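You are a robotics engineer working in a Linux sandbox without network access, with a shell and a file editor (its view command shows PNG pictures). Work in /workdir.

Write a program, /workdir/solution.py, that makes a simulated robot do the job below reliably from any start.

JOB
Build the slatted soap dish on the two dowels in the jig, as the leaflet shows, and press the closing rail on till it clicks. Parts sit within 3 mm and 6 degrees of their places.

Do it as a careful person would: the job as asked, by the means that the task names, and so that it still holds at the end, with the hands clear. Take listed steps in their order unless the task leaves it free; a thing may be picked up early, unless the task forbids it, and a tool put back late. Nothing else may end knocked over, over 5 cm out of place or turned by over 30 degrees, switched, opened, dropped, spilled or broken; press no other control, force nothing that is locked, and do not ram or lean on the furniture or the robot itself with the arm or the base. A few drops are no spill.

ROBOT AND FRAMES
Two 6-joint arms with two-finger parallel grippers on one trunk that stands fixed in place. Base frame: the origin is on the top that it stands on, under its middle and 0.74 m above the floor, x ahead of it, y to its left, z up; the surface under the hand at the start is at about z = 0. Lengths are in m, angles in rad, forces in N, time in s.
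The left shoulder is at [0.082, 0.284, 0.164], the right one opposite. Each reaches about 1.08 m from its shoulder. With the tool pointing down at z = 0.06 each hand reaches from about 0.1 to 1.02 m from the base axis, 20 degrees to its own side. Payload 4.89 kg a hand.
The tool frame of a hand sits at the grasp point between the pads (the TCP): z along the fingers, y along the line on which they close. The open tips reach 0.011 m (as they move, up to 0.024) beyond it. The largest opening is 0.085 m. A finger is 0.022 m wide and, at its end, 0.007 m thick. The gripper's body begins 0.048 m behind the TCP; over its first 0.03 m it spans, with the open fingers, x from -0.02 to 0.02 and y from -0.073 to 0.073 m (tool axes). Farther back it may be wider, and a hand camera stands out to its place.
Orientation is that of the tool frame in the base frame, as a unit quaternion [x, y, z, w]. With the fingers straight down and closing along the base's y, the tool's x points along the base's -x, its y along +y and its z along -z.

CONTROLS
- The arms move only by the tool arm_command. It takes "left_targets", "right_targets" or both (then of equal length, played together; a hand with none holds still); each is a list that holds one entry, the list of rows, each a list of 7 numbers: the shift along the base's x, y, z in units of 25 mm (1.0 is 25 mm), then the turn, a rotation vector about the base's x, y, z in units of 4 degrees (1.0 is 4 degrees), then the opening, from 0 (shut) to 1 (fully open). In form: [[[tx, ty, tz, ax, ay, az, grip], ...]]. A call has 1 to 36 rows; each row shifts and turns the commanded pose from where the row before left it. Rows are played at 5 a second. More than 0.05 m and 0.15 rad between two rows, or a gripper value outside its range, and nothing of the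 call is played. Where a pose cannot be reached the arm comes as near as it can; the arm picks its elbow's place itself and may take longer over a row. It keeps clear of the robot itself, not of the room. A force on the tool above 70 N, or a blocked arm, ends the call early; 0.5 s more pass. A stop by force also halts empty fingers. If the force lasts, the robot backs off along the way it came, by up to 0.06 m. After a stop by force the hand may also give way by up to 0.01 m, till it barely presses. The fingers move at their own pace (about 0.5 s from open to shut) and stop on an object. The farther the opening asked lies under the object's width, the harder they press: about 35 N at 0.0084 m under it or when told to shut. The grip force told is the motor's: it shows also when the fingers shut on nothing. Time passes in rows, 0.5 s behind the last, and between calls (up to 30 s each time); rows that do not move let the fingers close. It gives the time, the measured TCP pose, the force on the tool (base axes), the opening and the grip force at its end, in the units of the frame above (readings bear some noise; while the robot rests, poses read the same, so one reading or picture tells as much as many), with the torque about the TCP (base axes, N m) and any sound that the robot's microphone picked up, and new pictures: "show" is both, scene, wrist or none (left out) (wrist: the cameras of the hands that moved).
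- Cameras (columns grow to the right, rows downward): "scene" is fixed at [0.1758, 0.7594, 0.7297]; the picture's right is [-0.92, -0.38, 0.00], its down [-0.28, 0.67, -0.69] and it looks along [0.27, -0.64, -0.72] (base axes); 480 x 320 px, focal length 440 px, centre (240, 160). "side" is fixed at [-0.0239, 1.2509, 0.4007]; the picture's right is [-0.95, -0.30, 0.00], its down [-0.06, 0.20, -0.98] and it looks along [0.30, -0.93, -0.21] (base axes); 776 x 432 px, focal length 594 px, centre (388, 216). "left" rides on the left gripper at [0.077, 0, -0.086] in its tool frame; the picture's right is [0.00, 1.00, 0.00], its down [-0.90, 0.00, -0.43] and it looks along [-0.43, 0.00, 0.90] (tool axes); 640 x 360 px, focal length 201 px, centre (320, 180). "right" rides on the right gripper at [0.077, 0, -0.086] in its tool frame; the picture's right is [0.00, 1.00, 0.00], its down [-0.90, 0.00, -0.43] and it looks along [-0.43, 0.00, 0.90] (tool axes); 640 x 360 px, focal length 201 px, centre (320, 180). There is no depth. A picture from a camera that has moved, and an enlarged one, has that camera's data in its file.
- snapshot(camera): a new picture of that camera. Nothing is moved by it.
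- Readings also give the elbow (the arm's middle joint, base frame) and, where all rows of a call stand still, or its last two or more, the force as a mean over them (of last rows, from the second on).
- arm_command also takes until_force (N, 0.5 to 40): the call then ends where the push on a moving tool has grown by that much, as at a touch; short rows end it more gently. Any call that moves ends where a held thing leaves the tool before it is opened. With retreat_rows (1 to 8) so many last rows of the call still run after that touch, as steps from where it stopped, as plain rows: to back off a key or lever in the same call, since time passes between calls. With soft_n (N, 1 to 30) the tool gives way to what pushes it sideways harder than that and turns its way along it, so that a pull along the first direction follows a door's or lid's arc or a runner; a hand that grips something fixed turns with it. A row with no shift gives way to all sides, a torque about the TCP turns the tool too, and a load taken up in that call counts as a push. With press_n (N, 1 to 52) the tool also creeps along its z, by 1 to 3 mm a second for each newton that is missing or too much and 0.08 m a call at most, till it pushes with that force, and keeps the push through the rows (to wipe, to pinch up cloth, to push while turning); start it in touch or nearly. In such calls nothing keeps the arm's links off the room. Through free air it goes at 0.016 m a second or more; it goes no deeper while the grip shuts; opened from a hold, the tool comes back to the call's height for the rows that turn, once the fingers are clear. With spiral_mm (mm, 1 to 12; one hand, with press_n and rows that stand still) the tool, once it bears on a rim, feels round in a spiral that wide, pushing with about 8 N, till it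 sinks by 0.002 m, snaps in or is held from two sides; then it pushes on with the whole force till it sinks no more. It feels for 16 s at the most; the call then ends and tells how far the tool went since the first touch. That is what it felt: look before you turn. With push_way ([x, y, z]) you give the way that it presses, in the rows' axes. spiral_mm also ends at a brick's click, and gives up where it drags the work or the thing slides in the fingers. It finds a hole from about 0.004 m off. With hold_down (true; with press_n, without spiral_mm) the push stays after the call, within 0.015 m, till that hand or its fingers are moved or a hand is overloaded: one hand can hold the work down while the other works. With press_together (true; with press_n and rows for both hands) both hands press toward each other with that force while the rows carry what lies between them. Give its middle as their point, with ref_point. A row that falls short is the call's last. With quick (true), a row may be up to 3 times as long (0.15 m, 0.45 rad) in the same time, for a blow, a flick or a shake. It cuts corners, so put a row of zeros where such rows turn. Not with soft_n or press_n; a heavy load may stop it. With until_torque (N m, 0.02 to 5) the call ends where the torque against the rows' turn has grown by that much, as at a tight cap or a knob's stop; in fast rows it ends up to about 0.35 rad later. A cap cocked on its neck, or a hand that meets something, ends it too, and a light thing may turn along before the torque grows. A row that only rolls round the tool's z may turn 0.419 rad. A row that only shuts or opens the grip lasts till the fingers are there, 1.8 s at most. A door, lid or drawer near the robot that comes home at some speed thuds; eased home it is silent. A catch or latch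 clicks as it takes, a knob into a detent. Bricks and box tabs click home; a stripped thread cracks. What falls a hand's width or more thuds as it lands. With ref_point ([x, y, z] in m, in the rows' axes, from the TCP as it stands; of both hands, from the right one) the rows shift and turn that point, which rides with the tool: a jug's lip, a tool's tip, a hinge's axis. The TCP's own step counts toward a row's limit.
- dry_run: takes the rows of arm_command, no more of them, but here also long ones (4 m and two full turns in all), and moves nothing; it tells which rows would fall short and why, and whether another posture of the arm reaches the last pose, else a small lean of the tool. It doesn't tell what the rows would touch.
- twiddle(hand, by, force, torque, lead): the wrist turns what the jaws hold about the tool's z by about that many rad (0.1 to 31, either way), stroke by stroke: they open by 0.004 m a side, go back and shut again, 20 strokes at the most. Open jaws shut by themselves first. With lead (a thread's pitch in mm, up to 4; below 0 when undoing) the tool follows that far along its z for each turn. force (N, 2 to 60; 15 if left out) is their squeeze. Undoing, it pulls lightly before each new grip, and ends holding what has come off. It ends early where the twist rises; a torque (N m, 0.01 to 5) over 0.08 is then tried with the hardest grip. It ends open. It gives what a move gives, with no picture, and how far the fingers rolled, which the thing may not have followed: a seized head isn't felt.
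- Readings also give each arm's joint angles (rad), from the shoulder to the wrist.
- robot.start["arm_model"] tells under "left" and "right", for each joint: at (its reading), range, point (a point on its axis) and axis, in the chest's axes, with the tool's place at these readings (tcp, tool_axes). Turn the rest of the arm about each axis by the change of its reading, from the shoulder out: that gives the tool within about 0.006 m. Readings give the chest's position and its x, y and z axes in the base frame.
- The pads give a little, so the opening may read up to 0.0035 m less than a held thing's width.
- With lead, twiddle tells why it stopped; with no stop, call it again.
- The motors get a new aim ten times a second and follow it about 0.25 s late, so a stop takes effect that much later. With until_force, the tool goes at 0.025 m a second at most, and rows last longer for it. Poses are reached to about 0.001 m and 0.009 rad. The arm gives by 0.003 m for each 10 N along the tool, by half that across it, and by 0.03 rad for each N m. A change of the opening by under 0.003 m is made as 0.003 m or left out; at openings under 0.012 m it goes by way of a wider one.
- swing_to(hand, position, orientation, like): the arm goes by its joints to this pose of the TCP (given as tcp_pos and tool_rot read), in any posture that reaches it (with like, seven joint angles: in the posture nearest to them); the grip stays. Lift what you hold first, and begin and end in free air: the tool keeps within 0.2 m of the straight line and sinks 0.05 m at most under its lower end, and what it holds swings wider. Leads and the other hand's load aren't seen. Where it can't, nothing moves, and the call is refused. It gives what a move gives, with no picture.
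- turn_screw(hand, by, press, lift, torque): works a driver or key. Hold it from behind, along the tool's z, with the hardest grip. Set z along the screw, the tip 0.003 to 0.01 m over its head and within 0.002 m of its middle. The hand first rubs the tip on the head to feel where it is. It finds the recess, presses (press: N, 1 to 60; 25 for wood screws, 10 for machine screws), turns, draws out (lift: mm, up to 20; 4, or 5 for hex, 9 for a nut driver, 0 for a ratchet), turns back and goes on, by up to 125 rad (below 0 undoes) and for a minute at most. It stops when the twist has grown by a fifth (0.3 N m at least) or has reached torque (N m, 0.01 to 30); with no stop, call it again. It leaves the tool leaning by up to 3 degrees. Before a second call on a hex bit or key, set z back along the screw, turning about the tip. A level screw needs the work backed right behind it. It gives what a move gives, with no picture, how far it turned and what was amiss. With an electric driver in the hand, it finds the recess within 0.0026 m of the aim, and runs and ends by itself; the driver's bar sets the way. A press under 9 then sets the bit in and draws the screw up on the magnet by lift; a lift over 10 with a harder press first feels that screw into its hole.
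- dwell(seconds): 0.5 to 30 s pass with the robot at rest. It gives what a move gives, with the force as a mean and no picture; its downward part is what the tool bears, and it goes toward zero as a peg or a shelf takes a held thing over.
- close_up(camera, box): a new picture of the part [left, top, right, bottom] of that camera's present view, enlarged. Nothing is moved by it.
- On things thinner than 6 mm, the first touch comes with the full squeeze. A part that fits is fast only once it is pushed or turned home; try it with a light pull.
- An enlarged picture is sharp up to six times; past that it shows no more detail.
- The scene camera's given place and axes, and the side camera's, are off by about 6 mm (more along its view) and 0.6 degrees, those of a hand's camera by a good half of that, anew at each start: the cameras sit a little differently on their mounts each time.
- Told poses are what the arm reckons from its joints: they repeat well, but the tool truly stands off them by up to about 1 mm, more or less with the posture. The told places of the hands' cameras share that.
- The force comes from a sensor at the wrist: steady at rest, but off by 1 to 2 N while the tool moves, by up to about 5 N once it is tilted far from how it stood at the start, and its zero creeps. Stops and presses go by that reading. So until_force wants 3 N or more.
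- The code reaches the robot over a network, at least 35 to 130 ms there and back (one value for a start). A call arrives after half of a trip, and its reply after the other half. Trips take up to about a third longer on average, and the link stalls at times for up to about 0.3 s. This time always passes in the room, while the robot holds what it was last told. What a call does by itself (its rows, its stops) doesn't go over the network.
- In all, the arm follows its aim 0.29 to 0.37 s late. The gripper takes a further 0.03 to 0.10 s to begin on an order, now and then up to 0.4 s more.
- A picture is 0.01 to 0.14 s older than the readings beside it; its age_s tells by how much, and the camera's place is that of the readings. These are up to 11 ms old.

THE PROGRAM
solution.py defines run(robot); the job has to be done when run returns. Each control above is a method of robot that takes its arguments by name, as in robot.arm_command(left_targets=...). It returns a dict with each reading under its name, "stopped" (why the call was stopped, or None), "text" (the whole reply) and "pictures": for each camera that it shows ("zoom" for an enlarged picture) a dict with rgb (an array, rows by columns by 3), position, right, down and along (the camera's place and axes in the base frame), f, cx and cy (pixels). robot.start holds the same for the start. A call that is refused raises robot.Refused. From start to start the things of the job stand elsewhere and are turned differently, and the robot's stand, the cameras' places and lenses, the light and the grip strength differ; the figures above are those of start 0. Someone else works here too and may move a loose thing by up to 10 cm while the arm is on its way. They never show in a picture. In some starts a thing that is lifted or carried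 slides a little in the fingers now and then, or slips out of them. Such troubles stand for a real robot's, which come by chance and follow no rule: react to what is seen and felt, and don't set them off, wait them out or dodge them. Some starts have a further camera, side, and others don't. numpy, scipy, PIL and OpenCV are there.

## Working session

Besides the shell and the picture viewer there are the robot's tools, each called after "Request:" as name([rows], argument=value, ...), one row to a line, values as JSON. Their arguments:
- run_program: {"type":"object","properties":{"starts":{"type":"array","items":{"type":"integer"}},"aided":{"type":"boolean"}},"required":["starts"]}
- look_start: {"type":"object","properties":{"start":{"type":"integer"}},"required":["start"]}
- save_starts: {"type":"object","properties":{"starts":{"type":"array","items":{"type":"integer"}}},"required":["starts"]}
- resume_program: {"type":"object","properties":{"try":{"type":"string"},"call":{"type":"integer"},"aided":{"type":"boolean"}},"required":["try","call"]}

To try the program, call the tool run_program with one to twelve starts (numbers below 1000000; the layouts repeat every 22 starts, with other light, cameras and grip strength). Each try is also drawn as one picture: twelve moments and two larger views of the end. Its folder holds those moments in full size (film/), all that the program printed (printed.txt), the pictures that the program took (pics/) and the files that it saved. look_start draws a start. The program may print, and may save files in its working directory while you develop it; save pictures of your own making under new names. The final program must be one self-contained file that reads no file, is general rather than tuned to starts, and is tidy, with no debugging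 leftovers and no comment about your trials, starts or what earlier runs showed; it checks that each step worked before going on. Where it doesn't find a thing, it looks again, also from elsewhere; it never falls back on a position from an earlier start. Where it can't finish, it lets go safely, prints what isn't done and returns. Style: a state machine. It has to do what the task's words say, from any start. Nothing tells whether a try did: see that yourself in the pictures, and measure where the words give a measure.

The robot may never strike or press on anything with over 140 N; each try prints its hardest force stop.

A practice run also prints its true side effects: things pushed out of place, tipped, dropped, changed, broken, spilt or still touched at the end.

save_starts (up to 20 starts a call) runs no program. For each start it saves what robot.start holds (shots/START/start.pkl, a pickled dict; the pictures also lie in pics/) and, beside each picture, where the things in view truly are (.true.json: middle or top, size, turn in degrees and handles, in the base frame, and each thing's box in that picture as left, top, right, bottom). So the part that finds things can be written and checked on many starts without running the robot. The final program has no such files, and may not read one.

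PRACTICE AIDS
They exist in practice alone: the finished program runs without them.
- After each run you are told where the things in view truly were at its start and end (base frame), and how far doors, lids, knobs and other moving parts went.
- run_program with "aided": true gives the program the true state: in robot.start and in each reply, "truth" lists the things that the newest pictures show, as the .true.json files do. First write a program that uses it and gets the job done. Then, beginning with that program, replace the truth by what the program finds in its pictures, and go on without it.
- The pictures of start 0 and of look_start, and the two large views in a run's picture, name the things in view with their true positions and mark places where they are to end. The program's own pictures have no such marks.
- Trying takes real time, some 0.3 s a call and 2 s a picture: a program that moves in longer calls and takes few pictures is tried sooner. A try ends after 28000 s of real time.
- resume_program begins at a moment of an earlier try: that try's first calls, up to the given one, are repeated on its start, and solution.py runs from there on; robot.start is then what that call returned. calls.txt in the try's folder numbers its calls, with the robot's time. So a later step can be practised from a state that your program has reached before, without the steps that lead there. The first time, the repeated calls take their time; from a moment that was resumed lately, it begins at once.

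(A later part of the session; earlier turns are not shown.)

View /tmp/m.png

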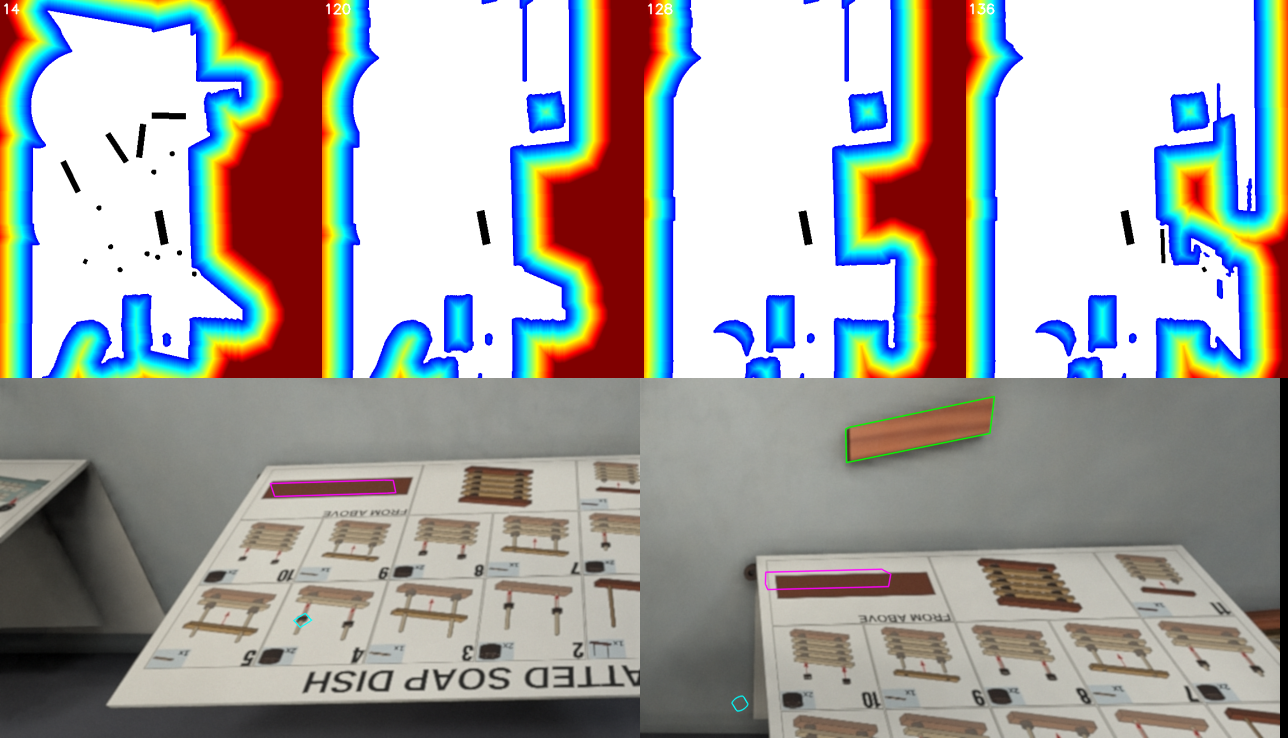

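```bash
cd /workdir; wc -l src/*.py; cat mk.sh; cat src/a_head.py src/b_geom.py
```

```text
   36 src/a_head.py
  138 src/b_geom.py
  188 src/c_edges.py
  225 src/d_find.py
  175 src/e_hand.py
  185 src/f_room.py
  497 src/g_build.py
 1444 total
#!/bin/sh
# ./mk.sh -> final program;  ./mk.sh dev -> with logging hooks
cd /workdir
cat src/[a-y]_*.py > solution.py
for h in "$@"; do cat dev/hook_$h.py >> solution.py; done
python3 -m py_compile solution.py && wc -l solution.py
"""Builds the slatted soap dish on the two dowels in the jig."""
from dataclasses import dataclass, replace
from enum import Enum, auto
from functools import lru_cache

import cv2
import numpy as np
from scipy.ndimage import gaussian_filter1d, map_coordinates
from scipy.spatial.transform import Rotation

# The kit (m). The long axis of a bar is its x, its holes run along its z.
SIZE = {"ring": (0.016, 0.016, 0.010), "slat": (0.120, 0.019, 0.008), "rail": (0.120, 0.026, 0.012)}
LEAFLET_ORDER = ["ring", "ring", "slat"] * 4 + ["ring", "ring", "rail"]
BASE_TOP = 0.020
DOWEL_OFFSET = 0.040
DOWEL_RADIUS = 0.003
DOWEL_LENGTH = 0.091
DOWEL_TIP_RADIUS = 0.002
DOWEL_TAPER = 0.002
DOWEL_TOP = BASE_TOP + DOWEL_LENGTH
JIG_SIZE = (0.160, 0.060, 0.018)
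JIG_TABS = (0.200, 0.024, 0.012)

# The robot; the hand in its tool frame.
ARM_BASE = np.array([0.06, 0.42, 0.0])
WRIST_OFFSET = 0.134
FULL_OPENING = 0.085
TIP_REACH = 0.024
PAD_HALF_WIDTH = 0.011
PALM = 0.048
SHIFT_UNIT, TURN_UNIT = 0.025, np.radians(4)
SHIFT_STEP, TURN_STEP = 0.001, 0.009
TRAVEL_Z, HIGH_Z = 0.150, 0.320
CAMERA_AT = np.array([0.0769, 0.0, -0.0865])
CAMERA_AXES = np.array([[0.0, -0.90257, -0.43054], [1.0, 0.0, 0.0], [0.0, -0.43054, 0.90257]])
UP = np.array([0.0, 0.0, 1.0])


# ---------------------------------------------------------------- geometry

def turn(vector):
    """The rotation matrix of a rotation vector."""
    return cv2.Rodrigues(np.asarray(vector, float))[0]


def turn_between(new, old):
    """The rotation vector that carries one orientation into another."""
    return Rotation.from_matrix(new @ old.T).as_rotvec()


def heading(yaw):
    return np.array([np.cos(yaw), np.sin(yaw), 0.0])


def wrap(angle, centre=0.0, period=2 * np.pi):
    """The equivalent of an angle that lies nearest to centre."""
    return centre + (angle - centre + period / 2) % period - period / 2


def circle(radius, z, count=40):
    a = np.linspace(0, 2 * np.pi, count, endpoint=False)
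    return np.column_stack([radius * np.cos(a), radius * np.sin(a), np.full(count, z)])


def box(size):
    return np.array([[x, y, z] for x in (-0.5, 0.5) for y in (-0.5, 0.5) for z in (-0.5, 0.5)]) * size


def solid(kind):
    """The corners of a part's convex shape, about its middle."""
    length, width, height = SIZE[kind]
    if kind == "ring":
        return np.vstack([circle(width / 2, -height / 2), circle(width / 2, height / 2)])
    return box((length, width, height))


def base_solid():
    """What shows of the base rail above the jig, about the middle of its top."""
    height = BASE_TOP - JIG_SIZE[2]
    return box((*SIZE["rail"][:2], height)) - height / 2 * UP


def dowel_solid(side):
    """A dowel, about the middle of the base rail's top."""
    rims = [circle(DOWEL_RADIUS, 0.0), circle(DOWEL_RADIUS, DOWEL_LENGTH - DOWEL_TAPER),
            circle(DOWEL_TIP_RADIUS, DOWEL_LENGTH)]
    return np.vstack(rims) + [side * DOWEL_OFFSET, 0, 0]


def frame_corners():
    """The corners of the base rail and of both its dowels."""
    return np.vstack([base_solid(), dowel_solid(-1), dowel_solid(1)])


@dataclass
class Body:
    """A rigid thing and its pose in the base frame."""
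    kind: str
    pos: np.ndarray
    rot: np.ndarray
    support: float = 0.0

    @property
    def yaw(self):
        """The heading of a bar, or of the hole of a ring that lies on its side."""
        axis = self.rot[:, 2 if self.kind == "ring" and self.is_tipped else 0]
        return np.arctan2(axis[1], axis[0])

    @property
    def is_tipped(self):
        """Whether a ring lies on its side, or a bar on its edge."""
        return abs(self.rot[2, 2]) < 0.5

    @property
    def slopes(self):
        """Whether one end of a bar is clearly higher than the other."""
        return abs(self.rot[2, 0]) > 0.05

    @property
    def lies_level(self):
        """Whether a part lies flat on the table itself."""
        return self.top < SIZE[self.kind][2] + 0.001

    @property
    def bottom(self):
        return self.corners()[:, 2].min()

    @property
    def top(self):
        return self.corners()[:, 2].max()

    def place(self, points):
        return np.asarray(points) @ self.rot.T + self.pos

    def corners(self):
        return self.place(solid(self.kind))

    def spans(self, points, size):
        """Which points lie over or under a rectangle of some length and width about the body's middle."""
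        return np.all(np.abs((points - self.pos) @ turn(self.yaw * UP))[..., :2] < np.divide(size[:2], 2), axis=-1)

    def raised(self, height):
        return replace(self, pos=self.pos + height * UP)

    def moved(self, step):
        """The body shifted by step[:3] and turned about its middle by step[3:]."""
        return replace(self, pos=self.pos + step[:3], rot=turn(step[3:]) @ self.rot)


@dataclass
class Camera:
    """A pinhole camera; the columns of axes are the picture's right, down and along."""
    pos: np.ndarray
    axes: np.ndarray
    f: float
    centre: np.ndarray

    def corrected(self, mount):
        """The camera shifted by mount[:3] and turned by mount[3:], both in its own axes."""
        return replace(self, pos=self.pos + self.axes @ mount[:3], axes=self.axes @ turn(mount[3:]))

    def project(self, points):
        local = (np.asarray(points) - self.pos) @ self.axes
        return self.centre + self.f * local[..., :2] / np.maximum(local[..., 2:], 1e-3)

    def on_plane(self, pixels, z):
        """Where the lines of sight through the pixels meet the level plane at height z."""
        xy = (np.asarray(pixels, float) - self.centre) / self.f
        rays = np.concatenate([xy, np.ones_like(xy[..., :1])], -1) @ self.axes.T
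        return self.pos + rays * (z - self.pos[2]) / np.minimum(rays[..., 2:], -1e-3)

    def scale(self, point):
        """Pixels to the metre at a point."""
        return self.f / max((point - self.pos) @ self.axes[:, 2], 1e-3)
```

```bash
cd /workdir; cat src/f_room.py
```

```text
# ---------------------------------------------------------------- room for the hand

def block(low, high, spacing=0.008):
    """Points that fill a box."""
    axes = [np.linspace(a, b, int(np.ceil((b - a) / spacing)) + 1) for a, b in zip(low, high)]
    return np.stack(np.meshgrid(*axes), -1).reshape(-1, 3)


@lru_cache(maxsize=None)
def hand_shape(opening):
    """Points on the fingers, body, camera and wrist of the hand, in its tool frame."""
    pad, half = PAD_HALF_WIDTH, opening / 2
    finger = np.vstack([block((-pad, half, 0.004), (pad, half + 0.007, TIP_REACH), 0.005),
                        block((-pad, half, -0.018), (pad, half + 0.016, 0.004)),
                        block((-0.016, half, -PALM), (0.016, half + 0.032, -0.018))])
    body = block((-0.020, -0.070, -0.078), (0.020, 0.070, -PALM))
    wrist = [circle(radius, -0.078) for radius in (0.024, 0.031, 0.038)]
    wrist += [circle(0.045 if z > -0.17 else 0.062, z) for z in np.arange(-0.078, -0.32, -0.008)]
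    return np.vstack([finger, finger * [1, -1, 1], body, block(CAMERA_AT - 0.026, CAMERA_AT + 0.026), *wrist])


def jig_solids(jig, height):
    """The jig's body and tabs, the stack as far as it is built to a height, the next two rings and the dowels."""
    def standing(length, width, top, along=0.0):
        return jig.place(box((length, width, top)) + [along, 0.0, top / 2 - BASE_TOP])

    length, width, _ = SIZE["rail" if height < BASE_TOP + 0.001 else "slat"]
    stack = np.vstack([standing(length, width, height), jig.place(base_solid())])
    posts = [standing(side, side, top, along) for along in (-DOWEL_OFFSET, DOWEL_OFFSET)
             for side, top in ((SIZE["ring"][0], height + SIZE["ring"][2]), (3 * DOWEL_RADIUS, DOWEL_TOP))]
    return [standing(*JIG_SIZE), standing(*JIG_TABS), stack, *posts]


class Room:
    """What stands on the table besides the kit. Whatever is not seen to be clear counts as a steep hill."""

    MARGINS = (0.002, 0.006, 0.012, 0.020)

    def __init__(self):
        self.clear = np.zeros(GRID.shape[:2], bool)
        self.robot = (np.linalg.norm(GRID - ARM_BASE[:2], axis=2) < 0.2) | (np.linalg.norm(GRID, axis=2) < 0.13)
        self.hills = None
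        self.levels = []

    def note(self, views, tables, solids):
        """Marks as clear what the views show as bare table or as one of the given solids."""
        for view, table in zip(views, tables):
            table, known = from_above(view, 0.0, table, hull_mask(view, solids))
            self.clear |= (table > 0.5) | (cv2.dilate(known, disc(0.012)) > 0.5)
        clutter = cv2.morphologyEx((~self.clear & ~self.robot).astype(np.uint8), cv2.MORPH_OPEN, disc(0.004))
        depth = cv2.distanceTransform(clutter, cv2.DIST_L2, 3) * CELL
        self.hills = np.where(clutter > 0, np.minimum(0.03 + 1.7 * depth, 0.28), -1.0).astype(np.float32)

    def was_clear(self, points):
        return bool(self.clear[cells(points)[::-1]].all())

    def furnish(self, solids):
        """Builds the height map from the hills and the given solids, widened by each of the margins."""
        heights = np.full_like(self.hills, -1.0)
        for corners in sorted(solids, key=lambda corners: corners[:, 2].max()):
            footprint = cv2.convexHull(np.column_stack(cells(corners)))
            cv2.fillConvexPoly(heights, footprint, float(corners[:, 2].max()))
        self.levels = [cv2.dilate(np.maximum(heights, self.hills), disc(margin)) for margin in self.MARGINS]

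    def clearance(self, points):
        """How many of the margins the points keep."""
        under = cells(points)[::-1]
        return sum(bool(np.all(points[:, 2] > level[under] + margin / 3))
                   for level, margin in zip(self.levels, self.MARGINS))

    def way(self, start, goal, shape):
        """A route that is clear for a shape: direct, else along the robot's side of the table, else over the top."""
        near, far = sorted((start, goal), key=lambda pose: pose.pos[0])
        corner = far.shifted([near.pos[0] - far.pos[0], 0, 0]).outside(near.radius)
        for via in ([], [corner], [pose.at_height(max(pose.pos[2], HIGH_Z)) for pose in (start, goal)]):
            stops = [start, *via, goal]
            poses = [pose for leg in zip(stops, stops[1:]) for pose in route(*leg)]
            if all(self.clearance(pose.place(shape)) for pose in poses[:-1]):
                break
        return poses


@dataclass
class Grasp:
    """A way to take a part: the hand's yaw and pitch, and how far ahead of the part's middle the pads close."""
    part: Body
    yaw: float
    pitch: float = 0.0
    offset: float = 0.0

    @property
    def width(self):
        return np.ptp(self.part.corners() @ heading(self.yaw + np.pi / 2))

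    @property
    def opening(self):
        return round(self.width + 0.013, 3)

    @property
    def is_square(self):
        """Whether the part can go onto the dowels as it is held."""
        return self.part.lies_level and self.pitch == 0 and abs(self.offset) < 0.012

    @property
    def awkwardness(self):
        part = self.part
        cost = 4 * (not self.is_square) + 3 * abs(self.pitch) + 4 * abs(self.offset) / SIZE[part.kind][0]
        if part.kind == "ring":
            return cost + 3 * part.is_tipped * abs(np.sin(self.yaw - part.yaw))
        return cost + 200 * self.offset * part.rot[2, 0] * np.cos(self.yaw - part.yaw)

    @property
    def pose(self):
        """The pose in which the pads' lower corners are just above what the part lies on."""
        pose = Pose(self.part.pos + self.offset * heading(self.yaw), self.yaw, self.pitch)
        pose = pose.at_height(max(self.part.bottom, 0.0) + 0.002 + PAD_HALF_WIDTH * abs(np.sin(self.pitch)))
        return pose.shifted(-TIP_REACH * pose.rot[:, 2]).unwound()

    def needs(self):
        """The points at which the hand needs room."""
        return self.pose.place(hand_shape(self.opening))

    def following(self, part):
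        """The same grasp on the part as it is now seen."""
        turned = 0.0 if part.kind == "ring" else wrap(part.yaw - self.part.yaw, 0.0, np.pi)
        return replace(self, part=part, yaw=self.yaw + turned)


@dataclass
class Drag(Grasp):
    """A way to draw a bar sideways, with the shut fingertips on its top, out of a place too tight to grasp it in."""
    along: float = 0.0
    opening = 0.0

    @property
    def awkwardness(self):
        return 12 + 200 * abs(self.offset) + 50 * abs(self.along)

    @property
    def pose(self):
        pose = Pose(self.part.place([self.along, 0, 0]) + self.offset * heading(self.yaw), self.yaw)
        return pose.at_height(self.part.top + TIP_REACH).unwound()

    @property
    def pull(self):
        return 0.03 * np.sign(self.offset) * heading(self.yaw)

    def needs(self):
        return np.vstack([super().needs(), super().needs() + self.pull])


def way_in(pose):
    """The poses through which the hand comes down to a pose on the table; it looks from the last of them."""
    if pose.pitch == 0:
        return [pose.at_height(TRAVEL_Z)]
    near = pose.shifted(0.03 * UP - 0.05 * pose.rot[:, 2])
    return [near.outside(0.3).at_height(TRAVEL_Z + 0.01), near]


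def grasps_on(part):
    """All the ways of getting at a part that the wrist's range allows."""
    if part.kind == "ring":
        yaws, drags = np.arange(24) * np.pi / 12, []
        ways = [(pitch, offset) for pitch in (0, -0.15, 0.15, -0.3, 0.3, 0.5, 0.75) for offset in (0.0, 0.0075)]
    else:
        yaws = part.yaw, part.yaw + np.pi
        drags = [Drag(part, yaw + np.pi / 2, 0, offset, along) for yaw in yaws
                 for offset in (0.006, -0.006, 0.011, -0.011) for along in (0.0, 0.02, -0.02, 0.04, -0.04)]
        ways = [(0, offset) for offset in (0.0, 0.009, -0.009, 0.04, -0.04, 0.055, -0.055)]
        ways += [(0.3, 0.04), (0.5, 0.04), (0.75, 0.04), (0.75, 0.052), (1.0, 0.052), (1.2, 0.052)]
    grasps = [Grasp(part, yaw, pitch, offset) for yaw in yaws for pitch, offset in ways]
    return [grasp for grasp in grasps + drags if is_within_range(grasp.pose)]


def cheapest(options, count=150):
    """The choices of some (cost, choice) pairs that are possible at all, the cheapest first."""
    return [choice for cost, choice in sorted(options, key=lambda option: option[0])[:count] if np.isfinite(cost)]


def is_within_range(pose):
    """A quick test of the wrist's turn and of its distance from the arm's base."""
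    wrist = pose.shifted(-0.2 * pose.rot[:, 2])
    return abs(pose.yaw - pose.neutral_yaw) < 2.8 and 0.23 < wrist.radius < 0.8
```

```bash
cd /workdir; cat src/g_build.py
```

```text
# ---------------------------------------------------------------- the job

class State(Enum):
    MAKE_ROOM = auto()
    SURVEY = auto()
    MEASURE_JIG = auto()
    SEARCH_JIG = auto()
    CHOOSE = auto()
    APPROACH = auto()
    DRAG = auto()
    PICK_UP = auto()
    SET_DOWN = auto()
    TIP_OVER = auto()
    AIM = auto()
    THREAD = auto()
    TAMP = auto()
    INSPECT = auto()
    PRESS = auto()
    RECOVER = auto()
    FINISH = auto()
    DONE = auto()


SURVEY_POSES = [Pose(np.array([0.335, 0.12, 0.31]), 0.0, 0.58), Pose(np.array([0.38, 0.12, 0.32]), 0.0, 0.28),
                Pose(np.array([0.43, 0.12, 0.33]), 0.0, -0.06)]
SURVEY_FRAMES = [(40, 15, 360, 195), (280, 15, 600, 195)]
SURVEY_SHIFTS = [(0, 0, 0), (0, -0.13, -0.02), (0.03, 0.13, -0.02), (0.02, -0.3, 0.03), (0.1, 0.05, 0.1)]
# Views of the jig (degrees): the hand's yaw and pitch, and the slant of the line of sight.
JIG_VIEWS = [(90, 0, 8), (0, 30, -5), (0, -15, 38), (0, 0, 20),
             (-45, 10, 10), (-150, 0, 12), (-90, 25, -12), (-90, 0, 8)]
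# Where a part is tried on the dowels, about the place where it is thought to fit.
SEARCH_SHIFTS = [np.zeros(3)] + [0.0013 * heading(np.radians(way)) for way in (0, 180, 90, 270, 45, 225, 135, 315)]
CRAMP_COST = (np.inf, 3, 1, 0.3, 0)
RING_TINT = 0.25
MAX_ATTEMPTS = 24


class Builder:
    """Picks up the parts in the leaflet's order with the left hand and threads them onto the dowels."""

    def __init__(self, robot):
        self.robot = robot
        self.hand = Hand(robot, "left")
        self.room = Room()
        self.parts = []
        self.jig = None
        self.jig_measured = False
        self.step = 0
        self.pressed = False
        self.attempts = 0
        self.surveys = 0
        self.tried = []
        self.grasp = None
        self.held = None
        self.held_width = 0.0
        self.way_out = []

    def run(self):
        state = State.MAKE_ROOM
        while state is not State.DONE:
            try:
                state = getattr(self, state.name.lower())()
            except (Setback, self.robot.Refused) as setback:
                print(f"{state.name.lower()}, part {self.step + 1}: {setback}")
                self.attempts += 1
                state = State.DONE if state is State.FINISH else State.RECOVER

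    # What is to be built.

    @property
    def kind(self):
        return LEAFLET_ORDER[self.step]

    @property
    def seat(self):
        return self.seat_of(self.step)

    def seat_of(self, step):
        """The part of a step where it belongs."""
        kind, (layer, place) = LEAFLET_ORDER[step], divmod(step, 3)
        below = layer * (SIZE["ring"][2] + SIZE["slat"][2]) + (SIZE["ring"][2] if kind != "ring" else 0.0)
        along = (-DOWEL_OFFSET, DOWEL_OFFSET, 0.0)[place]
        return Body(kind, self.jig.place([along, 0.0, below + SIZE[kind][2] / 2]), self.jig.rot, 1.0)

    @property
    def rings(self):
        """The places of the present layer's two rings."""
        return [self.seat_of(self.step // 3 * 3 + place) for place in (0, 1)]

    def fixtures(self):
        return jig_solids(self.jig, self.rings[0].bottom)

    def seated_pose(self):
        """The pose of the tool that puts the held part in its place."""
        seat = self.seat
        pose = Pose(seat.pos)
        if seat.kind != "ring":
            pose.yaw = seat.yaw
            pose.yaw += wrap(seat.yaw - replace(self.held, rot=pose.rot @ self.held.rot).yaw, 0.0, np.pi)
        return pose.shifted(-pose.rot @ self.held.pos)

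    # What lies on the table.

    def furnish_without(self, part):
        self.room.furnish(self.fixtures() + [other.corners() for other in self.parts if other is not part])

    def is_by_jig(self, part):
        return self.jig.spans(part.corners(), np.add(JIG_SIZE, 0.06)).any()

    def forget(self, part):
        self.parts = [other for other in self.parts if other is not part]

    def expect(self, part, shift=0.0):
        """Notes that a part should now lie flat on the table, shifted from where it was."""
        self.forget(part)
        self.parts.append(resting(part.kind, part.pos + shift, part.yaw))

    # The hand.

    def is_holding(self):
        return self.held is not None and self.hand.width > self.held_width - 0.003

    def check_grip(self):
        if not self.is_holding():
            raise Setback(f"the {self.kind} has slipped out")

    def shape(self):
        """Points on the hand and on what it holds, in the tool frame."""
        points = hand_shape(round(self.hand.width, 3))
        if self.held is None:
            return points
        return np.vstack([points, self.held.place(block(*box(SIZE[self.held.kind])[[0, -1]]))])

    def way_to(self, goal):
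        return self.room.way(self.hand.pose, goal, self.shape())

    def travel(self, goal):
        self.hand.move(*self.way_to(goal))

    def leave_table(self):
        """Goes back up to travel height the way the hand came down."""
        way, self.way_out = self.way_out, []
        if way:
            self.hand.move(*way)
        elif self.hand.pos[2] < TRAVEL_Z - 0.005:
            self.hand.move(self.hand.pose.at_height(TRAVEL_Z))

    def let_go(self):
        self.hand.set_opening(self.grasp.opening)
        self.held = None

    def see_held(self, reaches):
        """Fits the held part in a new picture, starting from where it is thought to sit in the fingers."""
        hand = self.hand
        view = hand.look(hand.into_base_frame(self.held).corners(), 0.008)
        part = hand.into_base_frame(self.held)

        def between_pads(points):
            return np.abs((points - hand.pos) @ hand.rot[:, 1] - self.held.pos[1]) < 0.0062

        def trace(view, body, reach):
            return trace_part(view, body, reach, between_pads if part.kind == "ring" else None)

        seen = fit(part, [view], trace, ON_TABLE[:2] if part.kind == "ring" else UPRIGHT, reaches)
        if part.kind != "ring":
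            pivoted = fit(part, [view], trace, [*UPRIGHT, [0, 0, 0, *(0.1 * hand.rot[:, 1])]], (0.007, *reaches))
            if pivoted.slopes and pivoted.support > seen.support + 0.08:
                seen = pivoted
        return hand.into_tool_frame(seen)

    # The states.

    def make_room(self):
        """Puts the right hand out of the way."""
        other = Hand(self.robot, "right")
        other.move(other.pose.at_height(0.38), Pose(np.array([0.35, -0.7, 0.38]), -0.8))
        return State.SURVEY

    def survey(self):
        """Looks the table over for the parts that are still needed, from elsewhere each time one is missing."""
        if self.surveys >= len(SURVEY_SHIFTS):
            print(f"no {self.kind if self.jig_measured else 'jig'} can be found or reached")
            return State.FINISH
        self.surveys += 1
        views = []
        for pose in SURVEY_POSES:
            self.travel(pose.shifted(SURVEY_SHIFTS[self.surveys - 1]))
            views += [self.hand.picture(frame) for frame in SURVEY_FRAMES]
        tables = [bare_table(view) for view in views]
        if not self.jig_measured:
            self.jig = most_borne_out([jig for view, table in zip(views, tables) for jig in find_jigs(view, table)])
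            if self.jig is None:
                return State.SURVEY
        parts = [part for view, table in zip(views, tables)
                 for part in find_parts(view, table, self.room.was_clear, self.fixtures()[2:])]
        self.parts = [part for part in distinct(parts) if not self.jig.spans(part.pos, JIG_SIZE)]
        self.room.note(views, tables, self.fixtures() + [part.corners() for part in self.parts])
        self.furnish_without(None)
        if not self.jig_measured:
            return State.MEASURE_JIG
        found = sum(part.kind == self.kind and not self.is_by_jig(part) for part in self.parts)
        return State.SEARCH_JIG if found < LEAFLET_ORDER[self.step:].count(self.kind) else State.CHOOSE

    def measure_jig(self):
        """Views the jig from several sides, which gives both its pose and how the camera sits on the hand."""
        hand, jig = self.hand, self.jig
        views = []
        for yaw, pitch, slant in np.radians(JIG_VIEWS):
            pose = Pose(jig.pos + 0.04 * UP, yaw, pitch)
            pose = pose.shifted(0.2 * (np.cos(slant) * UP - np.sin(slant) * heading(yaw)) - pose.rot @ CAMERA_AT)
            pose = pose.at_height(max(pose.pos[2], TRAVEL_Z))
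            if self.room.clearance(pose.place(self.shape())):
                self.travel(pose)
                views.append(hand.look(jig.place(frame_corners()), 0.006))
        mount, jig = calibrate(views, jig)
        if jig.support < 0.7:
            raise Setback("the views of the jig do not agree")
        jig.pos[2] = BASE_TOP
        hand.mount, self.jig, self.jig_measured = mount, jig, True
        self.room.clear[:] = False
        self.surveys = 0
        return State.SURVEY

    def search_jig(self):
        """Looks straight down on the jig for a part that has fallen onto it."""
        strays = []
        for along in (-0.05, 0.05):
            pose = Pose(self.jig.place([along, 0.0, 0.25]), 0.0, 0.44)
            self.travel(pose.shifted(-pose.rot @ CAMERA_AT))
            view = self.hand.look(self.jig.place(box(JIG_SIZE)), 0.02 if self.kind == "ring" else 0.09)
            strays += find_strays(view, self.kind, self.jig, self.fixtures()[2])
        self.parts = distinct(self.parts + strays)
        return State.CHOOSE

    def choose(self):
        """Finds the easiest grasp on any part of the kind that comes next; one that lies by the jig goes first."""
        if self.attempts > MAX_ATTEMPTS:
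            return State.FINISH
        start = self.hand.pose
        options = []
        for part in (part for part in self.parts if part.kind == self.kind):
            self.furnish_without(part)
            tried = [old for old in self.tried if np.linalg.norm(old.part.pos - part.pos) < 0.015]
            effort = 3 * (1 - part.support) + 2 * np.linalg.norm(part.pos - self.jig.pos) + 2 * len(tried)
            if len(tried) < 4 and self.is_by_jig(part):
                effort -= 20
            for grasp in grasps_on(part):
                cost = effort + grasp.awkwardness + CRAMP_COST[self.room.clearance(grasp.needs())]
                cost += 5 * sum(abs(wrap(old.yaw - grasp.yaw)) < 0.5 and old.pitch == grasp.pitch for old in tried)
                options.append((cost + 0.2 * abs(grasp.pose.yaw - start.yaw), grasp))
        for grasp in cheapest(options):
            self.furnish_without(grasp.part)
            gate, *way = way_in(grasp.pose)
            if self.hand.can_reach([*self.way_to(gate), *way, grasp.pose]):
                self.grasp = grasp
                self.tried.append(grasp)
                self.attempts += 1
                return State.APPROACH
        return State.SURVEY

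    def approach(self):
        """Goes to the part and looks whether it still lies there, and as it was thought to."""
        hand, plan = self.hand, self.grasp
        gate, *way = way_in(plan.pose)
        hand.opening = plan.opening
        self.travel(gate)
        if way:
            self.way_out = [gate]
            hand.move(*way)
        part = identify(hand.look(plan.part.corners(), 0.025), plan.part)
        if part is None:
            print(f"the {self.kind} is not where it was seen")
            self.leave_table()
            return State.SURVEY
        self.forget(plan.part)
        self.parts.append(part)
        self.grasp = plan.following(part)
        lies_alike = (part.is_tipped, part.slopes) == (plan.part.is_tipped, plan.part.slopes)
        if lies_alike and abs(self.grasp.yaw - plan.yaw) < 0.15 and self.room.clearance(self.grasp.needs()):
            return State.DRAG if isinstance(plan, Drag) else State.PICK_UP
        self.tried.pop()
        self.leave_table()
        return State.CHOOSE

    def drag(self):
        """Bears lightly on a bar with the shut fingertips and draws it into the open."""
        hand, drag = self.hand, self.grasp
        hand.move(drag.pose.shifted(0.012 * UP))
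        if not hand.feel(-0.018 * UP, 3, 0.001):
            raise Setback(f"the fingertips find no {self.kind}")
        hand.play([hand.row()] * 3 + [hand.row(drag.pull / 10)] * 10, press_n=7)
        self.expect(drag.part, drag.pull)
        self.leave_table()
        return State.CHOOSE

    def pick_up(self):
        """Takes the part as low down as the fingers get, checks its width and sees how it sits between them."""
        hand, grasp = self.hand, self.grasp
        pose = grasp.pose
        self.way_out = way_in(pose)[::-1]
        hand.move(pose.shifted((grasp.part.top - grasp.part.bottom + 0.010) * UP))
        if hand.feel(pose.pos - hand.pos, 6):
            grasp = self.grasp = grasp.following(grasp.part.raised(hand.pos[2] - pose.pos[2] + 0.002))
        hand.set_opening(0.0)
        if not (grasp.width - 0.0035 if grasp.is_square else 0.005) < hand.width < grasp.width + 0.002:
            hand.set_opening(max(grasp.opening, hand.width + 0.008))
            raise Setback(f"the fingers did not close on the {self.kind}")
        self.forget(grasp.part)
        self.held, self.held_width = hand.into_tool_frame(grasp.part), hand.width
        self.held.pos[1] = 0.0
        if grasp.is_square:
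            self.held = self.see_held((0.004, 0.002, 0.001, 0.0005))
            if self.held.support < 0.5:
                self.let_go()
                raise Setback(f"the {self.kind} does not sit squarely in the fingers")
        self.tried.pop()
        self.leave_table()
        self.surveys = 0
        return State.AIM if grasp.is_square and not self.held.slopes else State.SET_DOWN

    def free_spot(self, pitch):
        """A pose in which the held part lies on the open table; where it was taken if there is no other."""
        start, shape = self.hand.pose, self.shape()
        self.furnish_without(None)
        spots = GRID[::10, ::10][self.room.clear[::10, ::10]]
        spots = spots[(np.linalg.norm(spots - ARM_BASE[:2], axis=1) > 0.31) & (np.linalg.norm(spots, axis=1) > 0.2)
                      & (np.linalg.norm(spots - self.jig.pos[:2], axis=1) < 0.3)]
        options = []
        for yaw in start.yaw + np.array([0, -0.6, 0.6, -1.2, 1.2]):
            turned = Pose(np.zeros(3), yaw, pitch)
            points, middle = turned.place(shape), turned.place(self.held.pos)
            for spot in spots:
                pose = turned.shifted([*(spot - middle[:2]), -points[:, 2].min()])
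                cost = CRAMP_COST[self.room.clearance(points + pose.pos)]
                options.append((cost + 4 * np.linalg.norm(pose.pos - start.pos) + 0.3 * abs(yaw - start.yaw), pose))
        for pose in cheapest(options):
            if is_within_range(pose) and self.hand.can_reach([*self.way_to(pose.at_height(TRAVEL_Z + 0.01)), pose]):
                return pose
        return self.grasp.pose

    def set_down(self):
        """Lays the held part on a free spot, from where it can be taken squarely; a ring is turned upright."""
        hand, grasp = self.hand, self.grasp
        is_held_by_rim = self.kind == "ring" and grasp.part.is_tipped and self.held_width > 0.013
        pose = self.free_spot(grasp.pitch + (1.0 if is_held_by_rim and grasp.pitch < 0.2 else 0.0))
        above = pose.at_height(TRAVEL_Z + 0.01)
        self.travel(above)
        self.way_out = [above]
        hand.move(pose.shifted(0.025 * UP))
        hand.feel(pose.pos - hand.pos, 4, 0.003)
        part = hand.into_base_frame(self.held)
        self.let_go()
        if self.kind != "ring" and part.is_tipped:
            self.grasp = replace(grasp, part=part)
            return State.TIP_OVER
        self.expect(part)
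        self.leave_table()
        return State.CHOOSE

    def tip_over(self):
        """Pushes the bar that stands on its edge between the open fingers over onto its face."""
        hand, bar = self.hand, self.grasp.part
        _, width, height = SIZE[bar.kind]
        hand.move(hand.pose.shifted((width - 0.006) * UP))
        hand.feel(0.02 * hand.rot[:, 1], 6, 0.003)
        self.expect(bar, (width + height) / 2 * hand.rot[:, 1])
        self.leave_table()
        return State.CHOOSE

    def aim(self):
        """Carries the part to just beside the dowels and looks how it now sits in the fingers."""
        pose = self.seated_pose().at_height(TRAVEL_Z)
        side = np.sign(self.hand.pos[0] - pose.pos[0])
        sightings = []
        for aside in (0.012, 0.05) if self.kind == "ring" else (0.05 * side, -0.05 * side):
            self.travel(pose.shifted([aside, 0, 0]))
            self.check_grip()
            sightings.append(self.see_held((0.003, 0.002, 0.001, 0.0005)))
            if sightings[-1].support > 0.6:
                break
        seen = max(sightings, key=lambda sighting: sighting.support)
        if seen.support > 0.45:
            shift, self.held = np.linalg.norm(seen.pos - self.held.pos), seen
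            if shift < (0.0006 if self.kind == "ring" else 0.0045) and not seen.slopes:
                return State.THREAD
        print(f"the {self.kind} has slid in the fingers")
        return State.SET_DOWN

    def thread(self):
        """Feels the part onto the dowels, carries it down as far as the hand can go and lets go."""
        hand = self.hand
        seated, axis = self.seated_pose(), self.jig.rot[:, 2]
        touching = seated.shifted((DOWEL_TOP - self.seat.bottom) * axis)
        hand.move(touching.at_height(TRAVEL_Z))
        for shift in SEARCH_SHIFTS:
            self.check_grip()
            hand.settle(touching.pos + 0.005 * axis + shift, touching.rot)
            met = hand.feel((touching.pos[2] - 0.005 - hand.pos[2]) * axis, 3.5, 0.0005)
            if not met or hand.pos[2] < touching.pos[2] - 0.003:
                break
            hand.move(hand.pose.shifted(0.005 * axis))
        else:
            raise Setback(f"the {self.kind} does not go onto the dowels")
        if self.kind != "rail":
            lowest = max(seated.pos[2], DOWEL_TOP - PALM + 0.004 if self.kind == "ring" else 0.0)
            hand.feel((lowest - hand.pos[2]) * axis, 8)
        self.let_go()
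        self.leave_table()
        return State.INSPECT if self.kind == "ring" else State.TAMP

    def tamp(self):
        """Pushes a bar down with the shut fingertips and feels how high it lies; if too high, it is taken off again."""
        hand, seat = self.hand, self.seat
        home = seat.top + TIP_REACH
        above = Pose(seat.pos, seat.yaw).at_height(max(home + 0.02, TRAVEL_Z))
        hand.move(above)
        hand.set_opening(0.0)
        hand.feel((home - 0.010 - hand.pos[2]) * UP, 8, 0.003)
        gap = hand.pos[2] - home
        if abs(gap) < 0.004 and self.kind == "rail":
            return State.PRESS
        hand.move(above)
        hand.set_opening(0.03)
        if abs(gap) < 0.004:
            return State.INSPECT
        if gap < 0:
            print(f"the fingertips find no {self.kind} in its place")
            return State.SURVEY
        print(f"the {self.kind} does not go down to its place")
        self.parts = distinct(self.parts + [seat.raised(gap)])
        return State.CHOOSE

    def inspect(self):
        """Looks whether the part is on the dowels: a ring shows in its place, a slat hides the two rings under it."""
        hand, seat = self.hand, self.seat
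        pose = Pose(seat.pos, 0.0 if self.kind == "ring" else seat.yaw).at_height(TRAVEL_Z)
        if np.linalg.norm(pose.pos - hand.pos) > 0.015 or abs(pose.yaw - hand.pose.yaw) > 0.2:
            self.travel(pose)
        view = hand.look(seat.corners(), 0.02)
        if self.kind == "ring":
            is_there = 0.03 < tint_at(view, seat) < RING_TINT
        else:
            is_there = all(tint_at(view, ring) > RING_TINT for ring in self.rings)
        if not is_there:
            print(f"the {self.kind} is not on the dowels")
            return State.SURVEY
        self.step, self.attempts = self.step + 1, 0
        return State.CHOOSE

    def press(self):
        """Presses the closing rail on, harder each time, till it has clicked and lies at its proper height."""
        hand = self.hand
        for force in (25, 38, 50):
            hand.play([hand.row()] * 10, press_n=force)
            self.pressed = hand.heard_click and hand.pos[2] < self.seat.top + TIP_REACH + 0.0025
            if self.pressed:
                return State.FINISH
        print("the rail does not click home")
        hand.move(hand.pose.at_height(TRAVEL_Z + 0.02))
        return State.SURVEY

    def recover(self):
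        """Gets the hand up and empty after a setback."""
        hand = self.hand
        if self.attempts > MAX_ATTEMPTS + 3:
            return State.FINISH
        hand.set_opening(hand.opening)
        if self.is_holding():
            self.leave_table()
            return State.SET_DOWN
        self.held = None
        hand.set_opening(max(hand.opening, 0.03))
        is_at_seat = self.jig_measured and np.linalg.norm((hand.pos - self.seat.pos)[:2]) < 0.02
        self.leave_table()
        if not is_at_seat:
            return State.SURVEY
        return State.INSPECT if self.kind == "ring" else State.TAMP

    def finish(self):
        """Tells what is not done, and leaves the hands empty and clear."""
        hand = self.hand
        if self.pressed:
            print("the soap dish is built")
        else:
            print(f"not done: {', '.join(LEAFLET_ORDER[self.step:])} not fixed on the dowels")
        if self.is_holding():
            hand.feel(-hand.pos[2] * UP, 5)
            self.let_go()
        self.leave_table()
        hand.move(hand.pose.at_height(max(hand.pos[2], 0.25)))
        return State.DONE


def run(robot):
    Builder(robot).run()
```

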